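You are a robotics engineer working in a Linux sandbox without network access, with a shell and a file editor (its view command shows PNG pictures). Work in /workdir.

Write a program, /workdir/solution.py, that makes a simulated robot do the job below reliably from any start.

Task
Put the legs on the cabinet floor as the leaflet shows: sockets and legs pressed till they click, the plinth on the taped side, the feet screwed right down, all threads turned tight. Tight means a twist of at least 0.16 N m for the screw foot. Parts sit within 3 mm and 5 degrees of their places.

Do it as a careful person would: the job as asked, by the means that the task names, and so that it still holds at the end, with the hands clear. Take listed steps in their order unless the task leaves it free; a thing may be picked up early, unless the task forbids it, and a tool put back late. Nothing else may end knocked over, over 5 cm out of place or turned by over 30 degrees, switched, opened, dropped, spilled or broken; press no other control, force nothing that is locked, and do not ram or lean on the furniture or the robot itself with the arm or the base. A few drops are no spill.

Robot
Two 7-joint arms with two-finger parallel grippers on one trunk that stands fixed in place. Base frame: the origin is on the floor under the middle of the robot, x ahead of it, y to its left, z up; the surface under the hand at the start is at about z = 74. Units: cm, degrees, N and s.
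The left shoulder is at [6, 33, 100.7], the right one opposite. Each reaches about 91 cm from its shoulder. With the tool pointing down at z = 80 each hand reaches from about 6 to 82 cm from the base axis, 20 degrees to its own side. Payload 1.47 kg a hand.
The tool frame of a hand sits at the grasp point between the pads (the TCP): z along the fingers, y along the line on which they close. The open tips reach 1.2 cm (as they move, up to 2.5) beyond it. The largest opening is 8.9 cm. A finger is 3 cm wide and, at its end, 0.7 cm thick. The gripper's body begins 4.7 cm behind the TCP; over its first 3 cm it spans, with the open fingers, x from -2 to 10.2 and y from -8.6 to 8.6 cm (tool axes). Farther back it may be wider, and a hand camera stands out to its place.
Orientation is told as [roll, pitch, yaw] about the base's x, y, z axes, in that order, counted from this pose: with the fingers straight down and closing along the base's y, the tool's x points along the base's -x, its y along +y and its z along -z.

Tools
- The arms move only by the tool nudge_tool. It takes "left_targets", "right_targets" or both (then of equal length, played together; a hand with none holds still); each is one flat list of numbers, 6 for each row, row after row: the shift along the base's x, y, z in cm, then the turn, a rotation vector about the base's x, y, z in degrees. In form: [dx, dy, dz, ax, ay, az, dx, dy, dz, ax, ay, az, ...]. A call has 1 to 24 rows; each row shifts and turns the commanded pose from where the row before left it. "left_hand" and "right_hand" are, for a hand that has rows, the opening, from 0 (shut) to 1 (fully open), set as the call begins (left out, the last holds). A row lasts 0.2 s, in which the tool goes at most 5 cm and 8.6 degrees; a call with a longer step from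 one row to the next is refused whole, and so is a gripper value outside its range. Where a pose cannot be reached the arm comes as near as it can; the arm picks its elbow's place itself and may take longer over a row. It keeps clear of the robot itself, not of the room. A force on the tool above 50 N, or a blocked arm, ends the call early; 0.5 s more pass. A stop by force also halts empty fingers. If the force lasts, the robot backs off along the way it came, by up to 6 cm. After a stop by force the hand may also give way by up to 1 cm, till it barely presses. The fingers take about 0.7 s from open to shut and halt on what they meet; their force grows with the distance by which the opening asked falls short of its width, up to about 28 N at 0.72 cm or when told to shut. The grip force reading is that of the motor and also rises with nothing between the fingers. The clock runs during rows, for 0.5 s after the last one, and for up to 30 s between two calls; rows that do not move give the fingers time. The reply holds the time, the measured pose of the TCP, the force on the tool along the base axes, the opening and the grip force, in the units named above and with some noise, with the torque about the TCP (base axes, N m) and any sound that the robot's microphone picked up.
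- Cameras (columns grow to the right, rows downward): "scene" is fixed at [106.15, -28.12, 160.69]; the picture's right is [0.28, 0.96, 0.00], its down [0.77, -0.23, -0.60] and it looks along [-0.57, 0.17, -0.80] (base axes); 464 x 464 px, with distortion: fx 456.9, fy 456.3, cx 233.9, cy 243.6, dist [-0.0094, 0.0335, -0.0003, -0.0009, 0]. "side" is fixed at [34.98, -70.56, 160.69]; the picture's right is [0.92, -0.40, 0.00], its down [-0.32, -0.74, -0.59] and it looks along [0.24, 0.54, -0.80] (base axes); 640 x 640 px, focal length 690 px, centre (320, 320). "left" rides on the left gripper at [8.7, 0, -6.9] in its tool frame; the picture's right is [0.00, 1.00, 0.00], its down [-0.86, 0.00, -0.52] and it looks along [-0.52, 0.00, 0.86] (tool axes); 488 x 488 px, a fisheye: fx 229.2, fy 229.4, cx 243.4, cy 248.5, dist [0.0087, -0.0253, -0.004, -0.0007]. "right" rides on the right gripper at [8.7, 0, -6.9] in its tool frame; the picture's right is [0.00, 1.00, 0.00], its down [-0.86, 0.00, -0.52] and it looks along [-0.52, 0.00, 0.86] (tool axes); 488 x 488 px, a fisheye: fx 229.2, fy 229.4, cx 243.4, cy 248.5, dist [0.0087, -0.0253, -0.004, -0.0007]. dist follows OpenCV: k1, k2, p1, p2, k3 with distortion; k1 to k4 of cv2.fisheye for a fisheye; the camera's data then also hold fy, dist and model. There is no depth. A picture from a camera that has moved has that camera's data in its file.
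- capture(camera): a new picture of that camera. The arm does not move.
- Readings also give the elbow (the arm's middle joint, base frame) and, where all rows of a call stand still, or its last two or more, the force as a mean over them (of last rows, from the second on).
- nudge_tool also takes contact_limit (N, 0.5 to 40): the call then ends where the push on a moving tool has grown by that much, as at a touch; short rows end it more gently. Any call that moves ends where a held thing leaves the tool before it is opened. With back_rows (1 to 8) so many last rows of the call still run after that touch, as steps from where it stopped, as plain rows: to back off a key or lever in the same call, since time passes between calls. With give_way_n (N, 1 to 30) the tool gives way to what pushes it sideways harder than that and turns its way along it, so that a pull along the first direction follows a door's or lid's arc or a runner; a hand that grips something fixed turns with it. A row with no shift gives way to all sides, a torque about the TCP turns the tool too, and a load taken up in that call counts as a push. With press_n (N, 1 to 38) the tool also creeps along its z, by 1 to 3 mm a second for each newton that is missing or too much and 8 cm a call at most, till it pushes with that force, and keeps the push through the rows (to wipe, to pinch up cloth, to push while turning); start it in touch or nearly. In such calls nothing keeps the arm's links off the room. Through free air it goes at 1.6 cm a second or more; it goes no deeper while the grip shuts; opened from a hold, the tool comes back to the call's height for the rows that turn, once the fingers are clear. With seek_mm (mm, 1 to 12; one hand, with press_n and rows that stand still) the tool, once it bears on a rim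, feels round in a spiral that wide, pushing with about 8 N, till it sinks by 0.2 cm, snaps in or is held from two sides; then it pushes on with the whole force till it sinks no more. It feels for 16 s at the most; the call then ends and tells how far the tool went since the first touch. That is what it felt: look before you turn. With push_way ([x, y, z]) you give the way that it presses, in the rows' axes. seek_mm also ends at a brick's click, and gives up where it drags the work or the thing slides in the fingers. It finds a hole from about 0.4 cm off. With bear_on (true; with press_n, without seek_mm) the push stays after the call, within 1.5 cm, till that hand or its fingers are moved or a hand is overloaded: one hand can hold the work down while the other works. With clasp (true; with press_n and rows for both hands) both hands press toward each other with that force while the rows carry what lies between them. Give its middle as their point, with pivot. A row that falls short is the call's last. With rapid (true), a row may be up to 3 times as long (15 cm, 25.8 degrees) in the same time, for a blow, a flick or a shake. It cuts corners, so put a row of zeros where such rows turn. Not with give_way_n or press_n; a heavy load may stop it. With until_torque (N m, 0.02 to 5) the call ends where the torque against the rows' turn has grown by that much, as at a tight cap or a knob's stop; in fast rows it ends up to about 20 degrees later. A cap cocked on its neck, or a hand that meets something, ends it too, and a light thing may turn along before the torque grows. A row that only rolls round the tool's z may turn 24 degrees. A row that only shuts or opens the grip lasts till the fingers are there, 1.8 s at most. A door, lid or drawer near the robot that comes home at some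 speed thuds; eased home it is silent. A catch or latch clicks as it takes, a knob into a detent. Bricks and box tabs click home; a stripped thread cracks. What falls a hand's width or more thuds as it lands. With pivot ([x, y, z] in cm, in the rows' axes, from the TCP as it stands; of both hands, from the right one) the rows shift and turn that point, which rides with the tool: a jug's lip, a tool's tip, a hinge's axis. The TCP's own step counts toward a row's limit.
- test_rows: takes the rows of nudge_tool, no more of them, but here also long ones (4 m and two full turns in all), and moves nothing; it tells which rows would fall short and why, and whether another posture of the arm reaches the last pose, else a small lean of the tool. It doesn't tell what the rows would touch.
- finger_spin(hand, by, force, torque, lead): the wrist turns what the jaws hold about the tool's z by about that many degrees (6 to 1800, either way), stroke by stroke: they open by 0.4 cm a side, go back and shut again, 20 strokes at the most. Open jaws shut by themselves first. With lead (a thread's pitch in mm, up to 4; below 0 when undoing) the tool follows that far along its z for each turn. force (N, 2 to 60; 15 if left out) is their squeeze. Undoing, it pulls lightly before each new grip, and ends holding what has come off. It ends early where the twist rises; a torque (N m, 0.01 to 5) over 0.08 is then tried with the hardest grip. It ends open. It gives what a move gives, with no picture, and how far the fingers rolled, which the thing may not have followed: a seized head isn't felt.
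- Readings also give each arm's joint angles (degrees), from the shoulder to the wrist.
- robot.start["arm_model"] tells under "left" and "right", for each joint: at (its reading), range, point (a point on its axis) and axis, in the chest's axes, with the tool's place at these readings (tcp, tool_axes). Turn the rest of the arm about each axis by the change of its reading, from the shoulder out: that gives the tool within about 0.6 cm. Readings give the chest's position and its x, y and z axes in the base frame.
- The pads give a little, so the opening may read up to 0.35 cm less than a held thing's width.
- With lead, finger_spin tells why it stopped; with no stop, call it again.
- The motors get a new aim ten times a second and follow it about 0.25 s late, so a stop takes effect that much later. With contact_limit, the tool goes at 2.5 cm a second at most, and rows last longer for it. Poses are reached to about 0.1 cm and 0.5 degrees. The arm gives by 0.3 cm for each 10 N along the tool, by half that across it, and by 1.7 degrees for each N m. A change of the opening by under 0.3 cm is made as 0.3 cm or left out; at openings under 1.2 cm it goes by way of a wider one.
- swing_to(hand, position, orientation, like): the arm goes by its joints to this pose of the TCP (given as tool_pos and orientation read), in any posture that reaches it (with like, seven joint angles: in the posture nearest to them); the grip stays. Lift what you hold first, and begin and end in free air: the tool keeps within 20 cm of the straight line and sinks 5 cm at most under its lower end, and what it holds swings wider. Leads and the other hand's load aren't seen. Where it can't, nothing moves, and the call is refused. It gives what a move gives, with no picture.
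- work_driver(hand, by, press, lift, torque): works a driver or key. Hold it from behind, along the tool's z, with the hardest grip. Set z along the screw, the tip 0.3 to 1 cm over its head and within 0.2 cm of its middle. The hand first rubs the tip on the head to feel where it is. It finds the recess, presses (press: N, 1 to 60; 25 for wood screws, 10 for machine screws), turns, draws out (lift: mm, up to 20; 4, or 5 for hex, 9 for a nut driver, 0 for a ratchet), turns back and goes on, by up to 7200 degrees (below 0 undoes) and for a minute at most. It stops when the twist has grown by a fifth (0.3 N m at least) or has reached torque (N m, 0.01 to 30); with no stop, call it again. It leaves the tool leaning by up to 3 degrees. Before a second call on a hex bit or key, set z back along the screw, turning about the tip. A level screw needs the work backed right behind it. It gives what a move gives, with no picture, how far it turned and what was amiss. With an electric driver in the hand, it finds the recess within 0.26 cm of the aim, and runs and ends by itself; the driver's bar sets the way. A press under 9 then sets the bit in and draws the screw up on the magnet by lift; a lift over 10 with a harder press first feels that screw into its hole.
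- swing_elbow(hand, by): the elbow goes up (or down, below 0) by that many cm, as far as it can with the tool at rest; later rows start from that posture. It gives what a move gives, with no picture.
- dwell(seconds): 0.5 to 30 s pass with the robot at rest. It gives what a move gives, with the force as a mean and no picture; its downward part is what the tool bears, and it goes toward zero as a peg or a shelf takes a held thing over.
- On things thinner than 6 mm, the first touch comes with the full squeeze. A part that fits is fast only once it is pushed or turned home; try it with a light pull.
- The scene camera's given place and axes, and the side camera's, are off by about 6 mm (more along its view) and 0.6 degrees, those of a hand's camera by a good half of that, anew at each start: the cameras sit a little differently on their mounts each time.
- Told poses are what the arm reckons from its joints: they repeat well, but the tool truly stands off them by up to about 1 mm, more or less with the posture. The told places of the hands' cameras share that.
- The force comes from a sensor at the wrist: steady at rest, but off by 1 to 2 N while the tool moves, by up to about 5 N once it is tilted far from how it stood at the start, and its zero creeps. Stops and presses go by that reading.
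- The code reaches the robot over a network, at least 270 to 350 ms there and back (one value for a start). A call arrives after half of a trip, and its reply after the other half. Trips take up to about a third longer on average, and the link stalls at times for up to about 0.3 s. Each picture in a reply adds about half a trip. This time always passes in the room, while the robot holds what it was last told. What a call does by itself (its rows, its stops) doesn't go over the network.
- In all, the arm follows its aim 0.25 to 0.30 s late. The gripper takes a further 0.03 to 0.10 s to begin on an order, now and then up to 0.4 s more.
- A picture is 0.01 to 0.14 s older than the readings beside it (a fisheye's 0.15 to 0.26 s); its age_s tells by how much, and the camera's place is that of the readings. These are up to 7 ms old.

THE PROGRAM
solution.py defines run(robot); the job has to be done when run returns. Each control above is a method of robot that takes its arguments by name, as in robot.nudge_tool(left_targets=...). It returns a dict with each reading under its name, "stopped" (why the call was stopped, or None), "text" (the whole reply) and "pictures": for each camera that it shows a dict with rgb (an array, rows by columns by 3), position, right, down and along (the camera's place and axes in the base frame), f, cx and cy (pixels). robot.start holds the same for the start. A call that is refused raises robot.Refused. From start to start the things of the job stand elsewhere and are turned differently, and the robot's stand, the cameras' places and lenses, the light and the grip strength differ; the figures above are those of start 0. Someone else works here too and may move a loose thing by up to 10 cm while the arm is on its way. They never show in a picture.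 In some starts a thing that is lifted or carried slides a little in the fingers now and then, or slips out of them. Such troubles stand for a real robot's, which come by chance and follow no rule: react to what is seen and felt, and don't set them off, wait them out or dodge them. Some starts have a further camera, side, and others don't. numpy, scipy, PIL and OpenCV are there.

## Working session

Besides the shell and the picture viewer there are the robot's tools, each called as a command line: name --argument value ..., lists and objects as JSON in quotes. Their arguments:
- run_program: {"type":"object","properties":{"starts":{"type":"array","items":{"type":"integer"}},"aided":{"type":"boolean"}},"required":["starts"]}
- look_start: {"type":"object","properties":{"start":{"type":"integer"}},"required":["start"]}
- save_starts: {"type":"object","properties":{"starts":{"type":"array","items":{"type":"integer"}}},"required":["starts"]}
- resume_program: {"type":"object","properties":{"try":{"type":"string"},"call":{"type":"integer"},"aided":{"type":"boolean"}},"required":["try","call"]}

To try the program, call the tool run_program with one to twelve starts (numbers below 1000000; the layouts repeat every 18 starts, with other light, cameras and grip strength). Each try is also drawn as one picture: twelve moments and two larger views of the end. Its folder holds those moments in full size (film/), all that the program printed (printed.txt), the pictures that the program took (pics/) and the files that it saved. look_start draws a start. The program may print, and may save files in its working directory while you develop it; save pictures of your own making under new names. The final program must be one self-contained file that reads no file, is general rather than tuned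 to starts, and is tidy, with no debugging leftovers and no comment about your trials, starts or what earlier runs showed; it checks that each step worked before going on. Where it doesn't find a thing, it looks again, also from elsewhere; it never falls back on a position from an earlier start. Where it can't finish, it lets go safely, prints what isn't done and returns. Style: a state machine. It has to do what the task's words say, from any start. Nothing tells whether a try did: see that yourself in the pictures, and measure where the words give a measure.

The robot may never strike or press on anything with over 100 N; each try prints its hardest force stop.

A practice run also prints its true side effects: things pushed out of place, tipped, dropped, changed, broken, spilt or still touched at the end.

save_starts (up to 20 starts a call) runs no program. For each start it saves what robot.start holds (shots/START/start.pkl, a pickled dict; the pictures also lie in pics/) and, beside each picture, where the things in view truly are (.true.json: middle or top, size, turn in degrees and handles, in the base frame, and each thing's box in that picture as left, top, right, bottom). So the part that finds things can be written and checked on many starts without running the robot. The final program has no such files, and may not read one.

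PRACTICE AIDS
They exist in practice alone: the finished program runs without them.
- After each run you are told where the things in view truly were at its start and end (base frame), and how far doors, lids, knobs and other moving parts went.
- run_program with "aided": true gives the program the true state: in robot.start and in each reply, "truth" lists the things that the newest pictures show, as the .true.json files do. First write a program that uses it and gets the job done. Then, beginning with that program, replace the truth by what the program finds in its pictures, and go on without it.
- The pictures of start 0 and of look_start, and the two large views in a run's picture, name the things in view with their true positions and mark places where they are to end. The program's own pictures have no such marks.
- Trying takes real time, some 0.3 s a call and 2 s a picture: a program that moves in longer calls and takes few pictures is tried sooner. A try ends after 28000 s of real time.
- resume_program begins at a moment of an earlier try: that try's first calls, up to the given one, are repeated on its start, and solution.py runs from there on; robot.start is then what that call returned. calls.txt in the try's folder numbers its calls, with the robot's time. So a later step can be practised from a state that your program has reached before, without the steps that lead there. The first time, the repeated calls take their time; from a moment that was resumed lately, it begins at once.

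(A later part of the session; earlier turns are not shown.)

```bash
cd /workdir; cat dev/src/00*.py dev/src/10_geometry.py dev/src/20_models.py
```

```text
"""Puts the legs on a cabinet floor: sockets, legs, plinth and screw feet.

Lengths are in cm and angles in radians, except where they go to or come from
the robot.  A pose is a 4 x 4 matrix in the base frame.
"""
import itertools
import math
from dataclasses import dataclass
from functools import cached_property, lru_cache

import cv2
import numpy as np
from scipy import ndimage
from scipy.optimize import linear_sum_assignment
from scipy.spatial.transform import Rotation

# --------------------------------------------------------------------------
# Geometry
# --------------------------------------------------------------------------

X, Y, Z = np.eye(3)
DEG = math.pi / 180


def pose_of(place=(0, 0, 0), axes=None):
    pose = np.eye(4)
    pose[:3, 3] = place
    if axes is not None:
        pose[:3, :3] = axes
    return pose


def turn(vector):
    return Rotation.from_rotvec(vector).as_matrix()


def turn_between(start, end):
    """The rotation vector, in base axes, that takes one pose's axes to another's."""
    return Rotation.from_matrix(end[:3, :3] @ start[:3, :3].T).as_rotvec()


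def flat_pose(x, y, z, yaw):
    return pose_of((x, y, z), turn(Z * yaw))


def yaw_of(pose):
    return math.atan2(pose[1, 0], pose[0, 0])


def wrap(angle, period=2 * math.pi):
    return (angle + period / 2) % period - period / 2


def unit(vector):
    return vector / (np.linalg.norm(vector, axis=-1, keepdims=True) + 1e-12)


def inverse(pose):
    return pose_of(-pose[:3, :3].T @ pose[:3, 3], pose[:3, :3].T)


def carry(pose, points):
    return np.asarray(points, float) @ pose[:3, :3].T + pose[:3, 3]


def shifted(pose, shift):
    return pose_of(pose[:3, 3] + shift, pose[:3, :3])


def turned(pose, vector, about):
    """The pose turned by a rotation vector about a point."""
    return pose_of(about, turn(vector)) @ pose_of(-np.asarray(about, float)) @ pose


def tilt_of(axis):
    """The shortest rotation vector that takes the vertical to this axis."""
    normal = np.cross(Z, axis)
    if np.linalg.norm(normal) < 1e-9:
        normal = X
    return unit(normal) * math.acos(np.clip(axis[2], -1, 1))


def gap(a, b):
    """The horizontal distance between two poses."""
    return float(np.linalg.norm(a[:2, 3] - b[:2, 3]))


def ring(count):
    angles = (np.arange(count) + 0.5) * 2 * math.pi / count
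    return np.stack([np.cos(angles), np.sin(angles), 0 * angles], axis=1)


class Shape:
    """A box, or the upright cylinder inscribed in it, at a pose."""

    def __init__(self, low, high, is_round=False, pose=None):
        self.low, self.high = np.array(low, float), np.array(high, float)
        self.middle, self.half = (self.low + self.high) / 2, (self.high - self.low) / 2
        self.is_round = is_round
        self.pose = np.eye(4) if pose is None else pose
        self.into = inverse(self.pose)

    def at(self, pose):
        return Shape(self.low, self.high, self.is_round, pose @ self.pose)

    def grown(self, margin):
        return Shape(self.low - margin, self.high + margin, self.is_round, self.pose)

    def distance(self, points):
        """Signed distance of points from the surface."""
        local = np.abs(carry(self.into, points) - self.middle)
        if self.is_round:
            radial = np.hypot(local[..., 0], local[..., 1]) - self.half[0]
            out = np.stack([radial, local[..., 2] - self.half[2]], axis=-1)
        else:
            out = local - self.half
        return np.linalg.norm(np.maximum(out, 0), axis=-1) + np.minimum(out.max(axis=-1), 0)

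    def blocks(self, eye, points, reach=1.0):
        """Whether the rays from the eye meet the shape within reach times the way to the points."""
        start = carry(self.into, eye) - self.middle
        way = (points - eye) @ self.into[:3, :3].T
        way = np.where(np.abs(way) < 1e-9, 1e-9, way)
        one, other = (-self.half - start) / way, (self.half - start) / way
        enter = np.minimum(one, other).max(axis=-1)
        leave = np.maximum(one, other).min(axis=-1)
        if self.is_round:
            square = (way[..., :2] ** 2).sum(axis=-1)
            nearest = -(way[..., :2] @ start[:2]) / square
            spread = nearest ** 2 - (start[:2] @ start[:2] - self.half[0] ** 2) / square
            root = np.sqrt(np.maximum(spread, 0))
            enter, leave = np.maximum(enter, nearest - root), np.minimum(leave, nearest + root)
        return (enter < leave) & (leave > 0) & (enter < reach)


def cylinder(radius, bottom, top, x=0.0, y=0.0):
    return Shape((x - radius, y - radius, bottom), (x + radius, y + radius, top), True)


def blocked(shapes, eye, points, reach=1.0):
    hidden = np.zeros(points.shape[:-1], bool)
    for shape in shapes:
        hidden |= shape.blocks(eye, points, reach)
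    return hidden



def skin(shapes, step):
    """Points on the surfaces of the shapes, about a step apart."""
    found = []
    for shape in shapes:
        lines = [np.linspace(-half, half, max(2, math.ceil(2 * half / step) + 1)) for half in shape.half]
        grid = np.stack(np.meshgrid(*lines, indexing="ij"), axis=-1).reshape(-1, 3)
        grid = grid[(np.abs(grid) > shape.half - 1e-6).any(axis=1)]
        if shape.is_round:
            squeeze = np.abs(grid[:, :2]).max(axis=1) / (np.hypot(grid[:, 0], grid[:, 1]) + 1e-9)
            grid[:, :2] *= squeeze[:, None]
        found.append(carry(shape.pose, grid + shape.middle))
    return np.concatenate(found)


def clearance(shapes, points, enough=3.0):
    """The least distance to the shapes, up to enough, over the last axis of points."""
    listed = points.reshape(-1, 3)
    least = np.full(len(listed), enough)
    for shape in shapes:
        spread = np.abs(shape.pose[:3, :3]) @ shape.half + enough
        middle = carry(shape.pose, shape.middle)
        near = np.flatnonzero(listed[:, 2] < middle[2] + spread[2])
        near = near[(np.abs(listed[near] - middle) < spread).all(axis=1)]
        least[near] = np.minimum(least[near], shape.distance(listed[near]))
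    return least.reshape(points.shape[:-1]).min(axis=-1)


def carry_all(poses, points):
    return np.einsum("nij,kj->nki", poses[:, :3, :3], points) + poses[:, None, :3, 3]
# --------------------------------------------------------------------------
# What the things and the gripper look like
# --------------------------------------------------------------------------

TABLE_TOP = 74.0
PANEL_TOP = TABLE_TOP + 1.8
BOARD_TOP = TABLE_TOP + 2.4


@dataclass(eq=False)
class Edge:
    """Points of a border.  The look is a colour channel and 1 if that is higher outside, else -1."""
    points: np.ndarray
    along: np.ndarray
    outward: np.ndarray
    look: tuple

    def only(self, keep):
        return Edge(self.points[keep], self.along[keep], self.outward[keep], self.look)


DARK, DIM, GREY = ("glow", 1), ("light", 1), ("warmth", 1)
PALE, HOLE, ORANGE = ("pale", -1), ("pale", 1), ("orange", -1)


def circle_edge(middle, radius, look, count=16):
    return Edge(ring(count) * radius + middle, np.cross(Z, ring(count)), ring(count), look)


def rectangle_edge(middle, length, width, look, step=1.5):
    rows = []
    for out, along, half, span in ((X, Y, length / 2, width), (Y, X, width / 2, length)):
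        count = max(2, round(span / step))
        rows += [(middle + out * side * half + along * span * ((index + 0.5) / count - 0.5), along, out * side)
                 for index in range(count) for side in (1, -1)]
    return Edge(*map(np.array, zip(*rows)), look)


@dataclass(eq=False)
class Kind:
    """A sort of thing: its solids, the look of their outlines and the edges on its upper faces."""
    name: str
    shapes: list
    looks: list
    edges: list


@dataclass(eq=False)
class Thing:
    kind: Kind
    pose: np.ndarray

    @property
    def shapes(self):
        return [shape.at(self.pose) for shape in self.kind.shapes]

    @property
    def middle(self):
        return carry(self.pose, self.kind.shapes[0].middle)


def shapes_of(things):
    return [shape for thing in things for shape in thing.shapes]


# The panel's frame lies on its top, with the tape toward -y.  The first two sites are the taped ones.
SITES = [(-9.5, -7.5), (9.5, -7.5), (-9.5, 8.5), (9.5, 8.5)]
PEG_SPACING = 1.6
TAPE_MIDDLE, TAPE_SIZE = (0.0, -11.2), (12.3, 3.3)
HOLES = [(x + side * PEG_SPACING, y) for x, y in SITES for side in (1, -1)]
PANEL = Kind(
    "panel", [Shape((-14, -13.5, -1.8), (14, 13.5, 0))], [],
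    [rectangle_edge((0, 0, 0), 28, 27, PALE)] + [circle_edge((x, y, 0), 0.52, HOLE, 10) for x, y in HOLES])

# The round parts stand on their origin, with z up as they are fitted.
SOCKET_HEIGHT, LEG_HEIGHT, FOOT_HEIGHT = 2.8, 7.8, 3.2
LEG_RADIUS, GROOVE_HEIGHT = 1.45, 2.5
SOCKET = Kind(
    "socket",
    [cylinder(1.96, 0, SOCKET_HEIGHT - 0.18), cylinder(2.88, 0, 0.35), cylinder(1.82, 0, SOCKET_HEIGHT),
     cylinder(0.48, -1.1, 0, PEG_SPACING), cylinder(0.48, -1.1, 0, -PEG_SPACING)], [DARK] * 5, [])
LEG = Kind(
    "leg", [cylinder(1.43, 0.22, LEG_HEIGHT - 0.22), cylinder(1.25, 0, LEG_HEIGHT)],
    [GREY] * 2, [circle_edge((0, 0, LEG_HEIGHT), 0.9, DIM)])
FOOT = Kind(
    "foot", [cylinder(2.36, 2.0, FOOT_HEIGHT - 0.18), cylinder(0.8, 0, 2.0), cylinder(2.2, 2.0, FOOT_HEIGHT)],
    [DARK] * 3, [])

# The plinth stands on its origin, with x along it and the rings toward +y.
PLINTH_HEIGHT, RING_OFFSET, RING_BOTTOM, RING_TOP = 6.8, 4.45, 4.0, 5.0
PLINTH = Kind(
    "plinth",
    [Shape((-14, -0.8, 0), (14, 0.8, PLINTH_HEIGHT))]
    + [cylinder(1.92, RING_BOTTOM, RING_TOP, x, RING_OFFSET) for x, _ in SITES[:2]]
    + [Shape((x - 0.8, 0.8, RING_BOTTOM), (x + 0.8, RING_OFFSET - 1.7, RING_TOP)) for x, _ in SITES[:2]],
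    [PALE, ORANGE, ORANGE], [])

# Where each kind of part belongs on the panel.
SEAT_HEIGHTS = {SOCKET: 0.0, LEG: 0.4, FOOT: 6.55}
SEATS = {kind: [pose_of((x, y, height)) for x, y in SITES] for kind, height in SEAT_HEIGHTS.items()}
SEATS[PLINTH] = [pose_of((0, SITES[0][1] - RING_OFFSET, 0))]

# A board's frame lies on its top, with x along the rows of slots in which the parts come.
BOARD = Kind("board", [Shape((-15, -10.5, -2.4), (15, 10.5, 0))], [], [])
SLOT_DEPTHS = {SOCKET: 0.0, LEG: 1.0, FOOT: 1.7, PLINTH: 0.0}
SLOT_ROW = (-11.1, -3.7, 3.7, 11.1)
BOARD_SLOTS = ([(SOCKET, x, 4.8) for x in SLOT_ROW] + [(LEG, x, -6.0) for x in SLOT_ROW],
               [(FOOT, x, 6.2) for x in SLOT_ROW] + [(PLINTH, 0, -6.45)])

# The leaflet's frame lies at the middle of its lower edge, with x pointing behind it.
LEAFLET_LENGTH, LEAFLET_SLOPE = 29.7, 63 * DEG
LEAFLET = Kind(
    "leaflet",
    [Shape((0, -21, -0.4), (LEAFLET_LENGTH, 21, 0), pose=pose_of(axes=turn(-Y * LEAFLET_SLOPE))),
     Shape((0, -21, 0), (19.3, 21, 0.4))], [PALE, PALE], [])

TABLE = Shape((0, -200, 0), (200, 200, TABLE_TOP))

DOWNWARD = np.diag([-1.0, 1.0, -1.0])
WIDEST = 8.88
CAMERA = pose_of((8.7, 0, -6.9), np.array([[0, 1, 0], [-0.856, 0, -0.517], [-0.517, 0, 0.856]]).T)


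def tip_length(width):
    """How far the fingertips reach beyond the TCP."""
    return float(np.interp(width, (0, 1.5, 3.0, 4.0, 5.3, 7.1, 8.9), (2.42, 2.48, 2.48, 2.4, 2.2, 1.83, 1.22)))


def finger_shapes(width):
    tip, inner = tip_length(width), width / 2
    bands = ((inner, inner + 0.75, tip - 1.6, tip), (inner, inner + 1.3, tip - 4.0, tip - 1.6),
             (inner * 0.6, inner + 2.6, tip - 5.4, tip - 3.4), (0, inner + 4.2, -7.7, tip - 5.4))
    return [Shape((-1.5, min(side * near, side * far), back), (1.5, max(side * near, side * far), front))
            for near, far, back, front in bands for side in (1, -1)]


PALM = [Shape((-2.0, -5.6, -7.7), (2.0, 5.6, -4.7)), Shape((-3.0, -6.4, -11), (3.0, 6.4, -7.7))]
WRIST = [Shape((-3.9, -6.4, -15), (3.9, 6.4, -11)), cylinder(5.2, -30, -15),
         Shape((-8.5, -2.5, -19), (-3.5, 2.5, -12)), Shape((3.9, -1, -15), (9, 1, -10)),
         Shape((-1.9, -1.9, -3.6), (1.9, 1.9, 0), pose=CAMERA)]


@lru_cache(maxsize=None)
def finger_points(width):
    return skin(finger_shapes(width)[:4], 0.8)


@lru_cache(maxsize=None)
def body_points(width):
    return np.concatenate([skin(finger_shapes(width)[4:] + PALM, 1.9), skin(WRIST, 2.8)])cat: 'dev/src/00*.py': No such file or directory
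```

```bash
cd /workdir; cat dev/src/30_camera.py dev/src/40_finding.py
```

```text
# --------------------------------------------------------------------------
# Pictures, and fitting a thing's edges to them
# --------------------------------------------------------------------------

WOOD = np.array([1.22, 1.0, 0.77])
CHANNELS = {"light": (0.33, 0.34, 0.33), "warm": (1, 0, -1), "glow": (1.32, 0, -0.79),
            "pale": (-1.2, 0, 1.9), "orange": (1.6, -1.95, 0)}


def ramp(values, low, high):
    return np.clip((values - low) / (high - low), 0, 1)


def flat_grid(xs, ys, z):
    xs, ys = np.meshgrid(xs, ys, indexing="ij")
    return np.stack([xs, ys, np.full_like(xs, z)], axis=-1)


class Camera:
    """What has been learnt about a hand's camera: its true place on its mount and its colour cast."""

    def __init__(self):
        self.mount = np.eye(4)
        self.gains = None


class View:
    """A hand camera's picture, with its colours scaled so that the table reads as WOOD."""

    def __init__(self, picture, camera, screens):
        self.picture, self.camera = picture, camera
        self.told = pose_of(picture["position"], np.array([picture[name] for name in ("right", "down", "along")]).T)
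        self.focus = np.array([picture["f"], picture.get("fy", picture["f"])])
        self.centre = np.array([picture["cx"], picture["cy"]])
        self.rgb = cv2.GaussianBlur(picture["rgb"].astype(np.float32), (0, 0), 0.7)
        self.is_open = self.shows_none_of([shape.grown(0.15) for shape in screens])
        self.balance()
        self.channels = {name: self.rgb @ np.float32(mix) for name, mix in CHANNELS.items()}
        self.warmth = self.channels["warmth"] = self.channels["warm"] / (self.channels["light"] + 0.1)

    @property
    def pose(self):
        return self.told @ self.camera.mount

    @property
    def eye(self):
        return self.pose[:3, 3]

    def spread(self, angle):
        """How far from the picture's centre a ray at this angle lands, in focal lengths."""
        bends = self.picture.get("dist", (0, 0))
        if self.picture.get("model") == "fisheye":
            return angle * np.polyval(np.r_[bends[::-1], 1], angle ** 2)
        slope = np.tan(angle)
        return slope * (1 + bends[0] * slope ** 2 + bends[1] * slope ** 4)

    def project(self, points):
        local = carry(inverse(self.pose), points)
        radius = np.hypot(local[..., 0], local[..., 1]) + 1e-9
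        spread = self.spread(np.minimum(np.arctan2(radius, local[..., 2]), 1.3))
        return self.centre + self.focus * local[..., :2] * (spread / radius)[..., None]

    def shows_none_of(self, shapes):
        """A mask of the pixels within the lens's circle whose rays miss all these shapes."""
        height, width = self.rgb.shape[:2]
        slopes = (flat_grid(np.arange(1.0, width, 3), np.arange(1.0, height, 3), 0)[..., :2] - self.centre) / self.focus
        spread = np.linalg.norm(slopes, axis=-1, keepdims=True)
        angles = np.linspace(0, 1.3, 131)
        angle = np.interp(spread, self.spread(angles), angles)
        rays = carry(self.pose, np.concatenate([unit(slopes) * np.sin(angle), np.cos(angle)], axis=-1))
        mask = (spread[..., 0] * self.focus[0] < 0.48 * width) & ~blocked(shapes, self.eye, rays, np.inf)
        mask = np.kron(mask.T, np.ones((3, 3), bool))
        mask = np.pad(mask, (0, 3))[:height, :width]
        mask[[0, -1]] = mask[:, [0, -1]] = False
        return mask

    def balance(self):
        camera = self.camera
        pixels = self.project(flat_grid(np.arange(42.0, 90), np.arange(-60.0, 45), TABLE_TOP))
        colours = self.pick(self.rgb, pixels[self.pick(self.is_open, pixels)]) + 1
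        if camera.gains is None:
            warmth = np.log(colours[:, 0] / colours[:, 2])
            camera.gains = WOOD / np.median(colours[warmth > np.percentile(warmth, 45)], axis=0)
        colours = colours * camera.gains
        is_wood = np.abs(np.log(colours[:, 0] / colours[:, 2] * WOOD[2] / WOOD[0])) < 0.12
        if is_wood.sum() > 100:
            camera.gains = camera.gains / np.median(colours[is_wood, 1])
        self.rgb *= np.float32(camera.gains)

    @staticmethod
    def pick(image, pixels):
        columns, rows = np.moveaxis(pixels.round().astype(int), -1, 0)
        return image[rows.clip(0, image.shape[0] - 1), columns.clip(0, image.shape[1] - 1)]

    def read(self, name, pixels):
        return ndimage.map_coordinates(self.channels[name], [pixels[..., 1], pixels[..., 0]], order=1, mode="nearest")

    def profiles(self, look, lines):
        """The values along lines that cross an edge outward.  Grey is told from white by its light alone."""
        values = self.read(look[0], lines) * look[1]
        if look is GREY:
            on_wood = values[:, len(values[0]) // 2:].max(axis=1, keepdims=True) > 0.22
            return np.where(on_wood, values, self.read("light", lines))
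        return values

    def sees(self, points, shapes=()):
        return self.pick(self.is_open, self.project(points)) & ~blocked(shapes, self.eye, points, 0.99)

    def greyness(self, panel):
        """How much each pixel looks like the grey and black plastic of the small parts."""
        light = self.channels["light"]
        on_panel = self.is_open & ~self.shows_none_of([panel.shapes[0].grown(0.3)])
        white = np.median(light[on_panel]) if on_panel.sum() > 200 else 1.5
        is_dim = np.where(on_panel, ramp(light / white + 1.5 * np.minimum(self.warmth, 0), 0.75, 0.6),
                          ramp(light, 2.0, 1.6))
        return ramp(self.warmth, 0.26, 0.14) * ramp(self.warmth, -0.5, -0.35) * is_dim

    @cached_property
    def whiteness(self):
        """From 1 on white or taped faces to -1 on wood; 0 where it is too dark to tell."""
        return (2 * ramp(self.warmth, 0.28, 0.14) - 1) * ramp(self.channels["light"], 0.3, 0.6)


def mean_over(views, images, points, masks=None, doubt=0.2):
    """The mean of the views' images at the points, drawn toward zero where few views show them."""
    total, count = np.zeros(points.shape[:-1]), np.full(points.shape[:-1], doubt)
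    for view, image, mask in zip(views, images, masks or [view.is_open for view in views]):
        pixels = view.project(points)
        weight = view.pick(mask, pixels) * (25 / np.maximum(np.linalg.norm(points - view.eye, axis=-1), 25)) ** 2
        total += weight * view.pick(image, pixels)
        count += weight
    return total / count


def creases(shape, eye):
    """Points and directions of the lines on a shape that may form its outline."""
    half = shape.half
    if shape.is_round:
        count = int(np.clip(10 * half[0], 8, 24))
        rim = ring(count)
        points, along = [rim * half[0] + Z * half[2] * side for side in (1, -1)], [np.cross(Z, rim)] * 2
        start = carry(shape.into, eye) - shape.middle
        away, steps = math.hypot(start[0], start[1]), round(half[2] * 3)
        for side in (1, -1) if away > half[0] and steps else ():
            angle = math.atan2(start[1], start[0]) + side * math.acos(half[0] / away)
            heights = ((np.arange(steps) + 0.5) / steps * 2 - 1) * half[2]
            points.append(turn(Z * angle) @ X * half[0] + heights[:, None] * Z)
            along.append(np.tile(Z, (steps, 1)))
    else:
        points, along = [], []
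        for axis, way in enumerate((X, Y, Z)):
            steps = max(1, round(half[axis] * 1.3))
            line = ((np.arange(steps) + 0.5) / steps * 2 - 1)[:, None] * way * half
            for corner in ((0, 1, 1), (0, 1, -1), (0, -1, 1), (0, -1, -1)):
                points.append(line + np.roll(corner, axis) * half)
                along.append(np.tile(way, (steps, 1)))
    return carry(shape.pose, np.concatenate(points) + shape.middle), np.concatenate(along) @ shape.pose[:3, :3].T


def edges_in_view(thing, view, others):
    """The parts of a thing's outline and of the edges on it that the view should show."""
    kind, eye = thing.kind, carry(inverse(thing.pose), view.eye)
    edges = [edge for edge in kind.edges if unit(eye - edge.points[0])[2] > 0.3]
    for shape, look in zip(kind.shapes, kind.looks):
        points, along = creases(shape, eye)
        outward = unit(np.cross(along, points - eye))
        outward *= np.sign(((points - carry(shape.pose, shape.middle)) * outward).sum(axis=1))[:, None]
        edges.append(Edge(points, along, outward, look).only(
            ~blocked(kind.shapes, eye, points + 0.04 * outward, np.inf)))
    shown = [edge.only(view.sees(carry(thing.pose, edge.points + 0.2 * edge.outward), others)) for edge in edges]
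    return [edge for edge in shown if len(edge.points)]


class Match:
    """Where one view shows steps of colour near a thing's edges."""

    def __init__(self, thing, view, edges, reach):
        self.thing, self.view = thing, view
        self.points, along, outward = (
            np.concatenate([getattr(edge, name) for edge in edges]) for name in ("points", "along", "outward"))
        pixels = self.pixels()
        self.normals = unit(view.project(carry(thing.pose, self.points + 0.05 * along)) - pixels)[:, ::-1] * (1, -1)
        beside = view.project(carry(thing.pose, self.points + 0.05 * outward)) - pixels
        self.normals *= np.sign((beside * self.normals).sum(axis=1))[:, None]
        self.scale = view.focus[0] / np.linalg.norm(carry(thing.pose, self.points) - view.eye, axis=1)
        spans = np.clip(reach * self.scale, 2.0, 30)[:, None]
        offsets = np.arange(-math.ceil(spans.max()) - 1.5, math.ceil(spans.max()) + 1.6, 0.5)
        lines = pixels[:, None] + offsets[:, None] * self.normals[:, None]
        cuts = np.cumsum([len(edge.points) for edge in edges])[:-1]
        values = np.concatenate([view.profiles(edge.look, part) for edge, part in zip(edges, np.split(lines, cuts))])
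        steps = values[:, 4:] - values[:, :-4]
        before, step, after, offsets = steps[:, :-2], steps[:, 1:-1], steps[:, 2:], offsets[3:-3]
        usable = (step >= before) & (step > after) & (np.abs(offsets) <= spans) & view.pick(view.is_open, lines[:, 3:-3])
        best = (np.arange(len(pixels)), np.argmax(usable * step * (1 - 0.6 * (offsets / spans) ** 2), axis=1))
        shift = (before - after)[best] / np.minimum((before + after - 2 * step)[best], -1e-6)
        self.found = pixels + (offsets[best[1]] + np.clip(shift, -1, 1) / 4)[:, None] * self.normals
        self.weights = usable[best] * ramp(step[best], 0.03, 0.12)

    def pixels(self):
        return self.view.project(carry(self.thing.pose, self.points))

    def misses(self):
        return ((self.pixels() - self.found) * self.normals).sum(axis=1)


def matches_of(things, views, others, reach):
    matches = []
    for thing, view in itertools.product(things, views):
        edges = edges_in_view(thing, view, list(others) + shapes_of(t for t in things if t is not thing))
        if edges:
            matches.append(Match(thing, view, edges, reach))
    return matches


def agreement(things, views, others=()):
    """The share of the things' edges that the views show where they should be."""
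    matches = matches_of(things, views, others, 0.2)
    hits = sum((match.weights * ramp(np.abs(match.misses()) - 0.05 * match.scale, 1.6, 0.6)).sum() for match in matches)
    return hits / max(sum(len(match.points) for match in matches), 16)


def adjust(apply, slack, things, views, others, reach):
    """Finds the values for apply, of about the size of slack, that lay the things' edges on the views' edges."""
    values, free = np.zeros(len(slack)), np.flatnonzero(slack)
    for stage in (reach, reach * 0.6, reach * 0.35, min(reach * 0.2, 0.2), 0.12):
        matches = matches_of(things, views, others, stage)
        if not matches:
            break

        def misses(trial):
            apply(trial)
            return np.concatenate([match.misses() for match in matches])

        weights = np.concatenate([match.weights for match in matches])
        widths = np.maximum(np.concatenate([match.scale for match in matches]) * stage * 0.4, 0.7)
        now = misses(values)
        slopes = np.stack([(misses(values + slack * (np.arange(len(slack)) == index) * 0.01) - now) / 0.01
                           for index in free], axis=1)
        known, change = values[free] / slack[free], np.zeros(len(free))
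        for _ in range(5):
            trust = weights / (1 + ((now + slopes @ change) / widths) ** 2) / (2 * widths) ** 2
            change = -np.linalg.solve(slopes.T @ (slopes * trust[:, None]) + np.eye(len(free)),
                                      slopes.T @ (trust * now) + known)
        values[free] += change * slack[free]
        apply(values)


def moved(pose, values, about, axes=np.eye(3)):
    return shifted(turned(pose, axes @ values[3:6], about), axes @ values[:3])


def fit(things, views, others, slack, reach=1.0, axes=np.eye(3)):
    """Moves the things as one onto their edges in the views, along and about the axes.  Gives the agreement."""
    starts, middle = [thing.pose for thing in things], things[0].middle

    def apply(values):
        motion = moved(np.eye(4), values, middle, axes)
        for thing, start in zip(things, starts):
            thing.pose = motion @ start

    adjust(apply, np.array(slack, float), things, views, others, reach)
    return agreement(things, views, others)


def calibrate(cameras, panel, views, others):
    """Finds how the cameras truly sit on their mounts, from views of the panel from all round."""
    start, middle = panel.pose, panel.middle

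    def apply(values):
        panel.pose = moved(start, values, middle)
        for camera, own in zip(cameras, values[6:].reshape(-1, 6)):
            camera.mount = pose_of(own[:3], turn(own[3:]))

    slack = np.array([2, 2, 0.02, 0, 0, 0.1] + ([0.4] * 3 + [0.5 * DEG] * 3) * len(cameras))
    adjust(apply, slack, [panel], views, others, 1.2)
# --------------------------------------------------------------------------
# Finding the things
# --------------------------------------------------------------------------

CELL = 0.5
AREA_X, AREA_Y = np.arange(26, 112, CELL), np.arange(-80, 70, CELL)
ON_SURFACE = (1.5, 1.5, 0, 0, 0, 0.2)


def peaks(scores, floor, spacing):
    """The indices of a map's local maxima, best first."""
    found = np.argwhere((scores == ndimage.maximum_filter(scores, round(2 * spacing / CELL) + 1)) & (scores > floor))
    kept = []
    for index in sorted(map(tuple, found), key=lambda index: -scores[index]):
        if all(math.dist(index, other) * CELL > spacing for other in kept):
            kept.append(index)
    return kept


def find_panel(views, others=()):
    """The panel: a white rectangle with wood round it, turned as its blue tape tells."""
    white = mean_over(views, [view.whiteness for view in views], flat_grid(AREA_X, AREA_Y, PANEL_TOP))
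    offsets = flat_grid(*[np.arange(-23, 23.1, CELL)] * 2, 0)
    yaws, scores = np.arange(0, 90, 4) * DEG, []
    for yaw in yaws:
        outside = np.abs(offsets @ turn(Z * yaw)).max(axis=-1) - 13.75
        inner, outer = np.abs(outside + 1.5) < 1.25, np.abs(outside - 1.5) < 1.25
        kernel = inner / inner.sum() - outer / outer.sum() + 0.5 * (outside < 0) / (outside < 0).sum()
        scores.append(cv2.filter2D(white, -1, kernel, borderType=cv2.BORDER_CONSTANT))
    tape = flat_grid(np.linspace(-0.45, 0.45, 15) * TAPE_SIZE[0], np.linspace(-0.4, 0.4, 7) * TAPE_SIZE[1], 0)
    blues = [ramp(view.warmth, -0.3, -0.5) for view in views]
    best, best_score = None, 0.45
    for i, j in peaks(np.max(scores, axis=0), 0.9, 6)[:3]:
        yaw = yaws[np.argmax([score[i, j] for score in scores])]
        poses = [flat_pose(AREA_X[i], AREA_Y[j], PANEL_TOP, yaw + quarter * 90 * DEG) for quarter in range(4)]
        blue = [mean_over(views, blues, carry(pose, tape + (*TAPE_MIDDLE, 0))).mean() for pose in poses]
        panel = Thing(PANEL, poses[np.argmax(blue)])
        score = fit([panel], views, others, ON_SURFACE, 1.2)
        if max(blue) > 0.06 and score > best_score:
            best, best_score = panel, score
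    return best


def masks_of(views, shapes):
    return [view.is_open & view.shows_none_of([shape.grown(0.3) for shape in shapes]) for view in views]


def find_leaflet(views, panel):
    """The leaflet: a pale sheet whose lower edge ends on both sides, with wood before it."""
    white = mean_over(views, [view.whiteness for view in views], flat_grid(AREA_X, AREA_Y, TABLE_TOP),
                      masks_of(views, panel.shapes))
    offsets = flat_grid(*[np.arange(-27, 27.1, CELL)] * 2, 0)
    yaws, scores = np.arange(-60, 61, 3) * DEG, []
    for yaw in yaws:
        behind, aside = np.moveaxis(offsets @ turn(Z * yaw), -1, 0)[:2]
        sheet, before = [(np.abs(behind - middle) < 1.5) & (np.abs(aside) < 20) for middle in (2, -2)]
        ends = (np.abs(behind - 1) < 1) & (np.abs(np.abs(aside) - 24) < 2)
        kernel = sheet / sheet.sum() - 0.5 * before / before.sum() - 0.5 * ends / ends.sum()
        scores.append(cv2.filter2D(white, -1, kernel, borderType=cv2.BORDER_CONSTANT))
    found = []
    for i, j in peaks(np.max(scores, axis=0), 0.9, 8)[:3]:
        yaw = yaws[np.argmax([score[i, j] for score in scores])]
        leaflet = Thing(LEAFLET, flat_pose(AREA_X[i], AREA_Y[j], TABLE_TOP, yaw))
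        found.append((fit([leaflet], views, panel.shapes, ON_SURFACE, 2.0), leaflet))
    return best_of(found, 0.2)


def best_of(found, floor):
    score, thing = max(found, key=lambda entry: entry[0], default=(0, None))
    return thing if score > floor else None


def find_plinth(views, others):
    """The standing plinth, by its two orange rings."""
    oranges = [ramp(view.warmth, 0.65, 0.85) for view in views]
    orange = mean_over(views, oranges, flat_grid(AREA_X, AREA_Y, BOARD_TOP + RING_BOTTOM))
    radius = np.linalg.norm(flat_grid(*[np.arange(-3, 3.1, CELL)] * 2, 0), axis=-1)
    kernel = (np.abs(radius - 1.75) < 0.4) * 1.0
    scores = cv2.filter2D(orange, -1, kernel / kernel.sum())
    rings = [np.array((AREA_X[i], AREA_Y[j])) for i, j in peaks(scores, 0.1, 5)[:4]]
    found = []
    for one, other in itertools.permutations(rings, 2):
        if abs(math.dist(one, other) - math.dist(*SITES[:2])) < 2.5:
            between = flat_pose(*(one + other) / 2, BOARD_TOP, math.atan2(*(other - one)[::-1]))
            plinth = Thing(PLINTH, between @ pose_of(-Y * RING_OFFSET))
            found.append((fit([plinth], views, others, (1.5, 1.5, 0.7, 0, 0, 0.2), 1.5), plinth))
    return best_of(found, 0.45)


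@dataclass(eq=False)
class Rest:
    """A way for a part to rest on a level surface at the origin, with the yaws that look different."""
    kind: Kind
    pose: np.ndarray
    yaws: np.ndarray
    in_slot: bool = False

    @cached_property
    def probes(self):
        """For each yaw, points within the part and points in the air round it."""
        shapes = Thing(self.kind, self.pose).shapes
        inner = skin([shape.grown(-min(0.35, shape.half.min())) for shape in shapes[:2]], 1.1)
        outer = skin([shape.grown(1.1) for shape in shapes[:2]], 1.4)
        outer = outer[(clearance(shapes, outer[:, None]) > 0.9) & (outer[:, 2] > 0.4)]
        turns = np.array([flat_pose(0, 0, 0, yaw) for yaw in self.yaws])
        return carry_all(turns, inner[inner[:, 2] > 0]), carry_all(turns, outer)


def resting(kind, tilt, turns=1, roll=0):
    part = Thing(kind, pose_of(axes=turn(Y * tilt * DEG) @ turn(Z * roll * DEG)))
    lowest = skin(part.shapes, 0.3)[:, 2].min()
    return Rest(kind, shifted(part.pose, -np.r_[part.middle[:2], lowest]), np.arange(turns) * 15 * DEG)


STOP_RESTS = {SOCKET: [resting(SOCKET, 24, 24, 90)], LEG: [resting(LEG, 0), resting(LEG, 90, 12)],
              FOOT: [resting(FOOT, 50, 24)]}
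RESTS = ([Rest(kind, pose_of(-Z * SLOT_DEPTHS[kind]), np.zeros(1), True) for kind in STOP_RESTS]
         + [resting(SOCKET, 110, 24), resting(SOCKET, 180), resting(FOOT, 0), resting(FOOT, 180)]
         + sum(STOP_RESTS.values(), []))


def nearest_views(views, point, count):
    seeing = [view for view in views if view.sees(point[None])[0]]
    return sorted(seeing, key=lambda view: math.dist(view.eye, point))[:count]


def guesses_at(spot, grey_at, floors, kinds):
    """Parts at rest near a spot, rated by how well they fill the space that is grey in all views."""
    across, heights = np.arange(-7.5, 7.6, CELL), np.arange(TABLE_TOP, TABLE_TOP + 12.5, CELL)
    cells = np.stack([flat_grid(spot[0] + across, spot[1] + across, z) for z in heights], axis=2)
    solid = grey_at(cells) ** 3
    shifts = flat_grid(*[np.arange(-2, 2.1, CELL)] * 2, 0).reshape(-1, 3)

    def filled(points, floor):
        index = ((points[:, None] + shifts[:, None] + (*spot, floor) - cells[0, 0, 0]) / CELL).round().astype(int)
        return solid[tuple(np.moveaxis(index.clip(0, np.array(solid.shape) - 1), -1, 0))].mean(axis=-1)

    guesses = []
    for rest, floor in itertools.product(RESTS, floors):
        if rest.kind in kinds and (floor == BOARD_TOP or not rest.in_slot):
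            scores = filled(rest.probes[0], floor) - filled(rest.probes[1], floor) + 0.1 * rest.in_slot
            yaw, shift = np.unravel_index(np.argmax(scores), scores.shape)
            pose = flat_pose(*(shifts[shift] + (*spot, floor)), rest.yaws[yaw]) @ rest.pose
            guesses.append((scores.max(), Thing(rest.kind, pose), floor))
    return sorted(guesses, key=lambda guess: -guess[0])


def groove_darkness(leg, views, others):
    """How much darker the leg is where its groove should be than beside that."""
    darker = []
    for view in views:
        rim = ring(24) * LEG_RADIUS
        facing = (rim * unit(carry(inverse(leg.pose), view.eye) - Z * GROOVE_HEIGHT)).sum(axis=1) > 0.5 * LEG_RADIUS
        bands = carry(leg.pose, rim[facing] + (GROOVE_HEIGHT + np.arange(-0.8, 0.81, 0.1))[:, None, None] * Z)
        shown = view.sees(bands[8], others)
        if shown.sum() > 2:
            light = view.read("light", view.project(bands[:, shown])).mean(axis=1)
            darker.append(1 - light[5:12].min() / np.median(light))
    return np.mean(darker) if darker else 0.0


def settle_ends(leg, views, others):
    """Turns a lying leg's pose end for end if the groove is at the other end."""
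    other = Thing(LEG, turned(leg.pose, leg.pose[:3, 1] * math.pi, leg.middle))
    if groove_darkness(other, views, others) > groove_darkness(leg, views, others):
        leg.pose = other.pose


def fit_resting(part, views, others, reach):
    is_tilted = abs(part.pose[2, 2]) < 0.99
    return fit([part], views, others, (1.5, 1.5, 0, 0, 0, 0.3 * is_tilted), reach)


def find_parts(views, panel, known, kinds):
    """The loose sockets, legs and feet that the views show, apart from the known things."""
    masks = masks_of(views, shapes_of(thing for thing in known if thing.kind not in (PANEL, BOARD)))
    greys = [view.greyness(panel) for view in views]

    def grey_at(points):
        return mean_over(views, greys, points, masks, 0.05)

    layers = [flat_grid(AREA_X, AREA_Y, TABLE_TOP + height) for height in (1.4, 3.2, 5.0)]
    grey = np.max([ndimage.gaussian_filter(grey_at(layer), 1.5) for layer in layers], axis=0)
    wood = mean_over(views, [ramp(view.whiteness, 0, -0.5) for view in views], layers[0], masks)
    off_panel = panel.shapes[0].distance(flat_grid(AREA_X, AREA_Y, PANEL_TOP))
    on_table = (ndimage.uniform_filter(wood, 25) > 0.3) | (off_panel < 1)
    parts = []
    for i, j in peaks(ndimage.gaussian_filter(grey, 1) * on_table, 0.55, 2.0)[:40]:
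        if clearance(shapes_of(parts), np.array([layer[i, j] for layer in layers])) < 1:
            continue
        floors = [PANEL_TOP] * int(off_panel[i, j] < 1) + [TABLE_TOP, BOARD_TOP] * int(off_panel[i, j] > 0.01)
        guesses = guesses_at((AREA_X[i], AREA_Y[j]), grey_at, floors, kinds)
        near, found = nearest_views(views, layers[1][i, j], 6), []
        for kind in kinds:
            for filling, part, floor in [guess for guess in guesses if guess[1].kind is kind][:3]:
                if filling > max(0.35, guesses[0][0] - 0.25):
                    ground = Shape((0, -200, 0), (200, 200, floor))
                    found.append((fit_resting(part, near, shapes_of(known + parts) + [ground], 0.7) + filling, part))
        part = best_of(found, 0.95)
        if part and clearance(shapes_of(parts), part.middle[None]) > 0.8:
            parts.append(part)
    for part in parts:
        if part.kind is LEG and abs(part.pose[2, 2]) < 0.5:
            settle_ends(part, nearest_views(views, part.middle, 6), shapes_of(t for t in known + parts if t is not part))
    return parts


def is_in_slot(part):
    return part.pose[2, 2] > 0.99 and abs(part.pose[2, 3] + SLOT_DEPTHS[part.kind] - BOARD_TOP) < 0.3


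def find_board(slots, parts, before):
    """The board's pose that puts most of these parts into slots and, of such, lies nearest to its pose before."""
    pairs = [(np.array((x, y, 0.0)), np.r_[part.pose[:2, 3], BOARD_TOP])
             for kind, x, y in slots for part in parts if part.kind is kind and is_in_slot(part)]
    if not pairs:
        return before
    own, seen = map(np.array, zip(*pairs))

    def laid(chosen):
        spokes, rays = own[chosen] - own[chosen].mean(axis=0), seen[chosen] - seen[chosen].mean(axis=0)
        yaw = math.atan2(np.cross(spokes, rays)[:, 2].sum(), (spokes * rays).sum())
        axes = before.pose[:3, :3] if before and len(spokes) == 1 else turn(Z * yaw)
        return pose_of(seen[chosen].mean(axis=0) - axes @ own[chosen].mean(axis=0), axes)

    found = []
    for chosen in itertools.combinations_with_replacement(range(len(pairs)), 2):
        fitting = np.linalg.norm(carry(laid(sorted(set(chosen))), own) - seen, axis=1) < 0.7
        if fitting[list(chosen)].all():
            pose = laid(fitting)
            shift = gap(pose, before.pose) + 10 * np.linalg.norm(turn_between(pose, before.pose)) if before else 0
            found.append((fitting.sum() - shift / 100, Thing(BOARD, pose)))
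    return best_of(found, 0.5)
```

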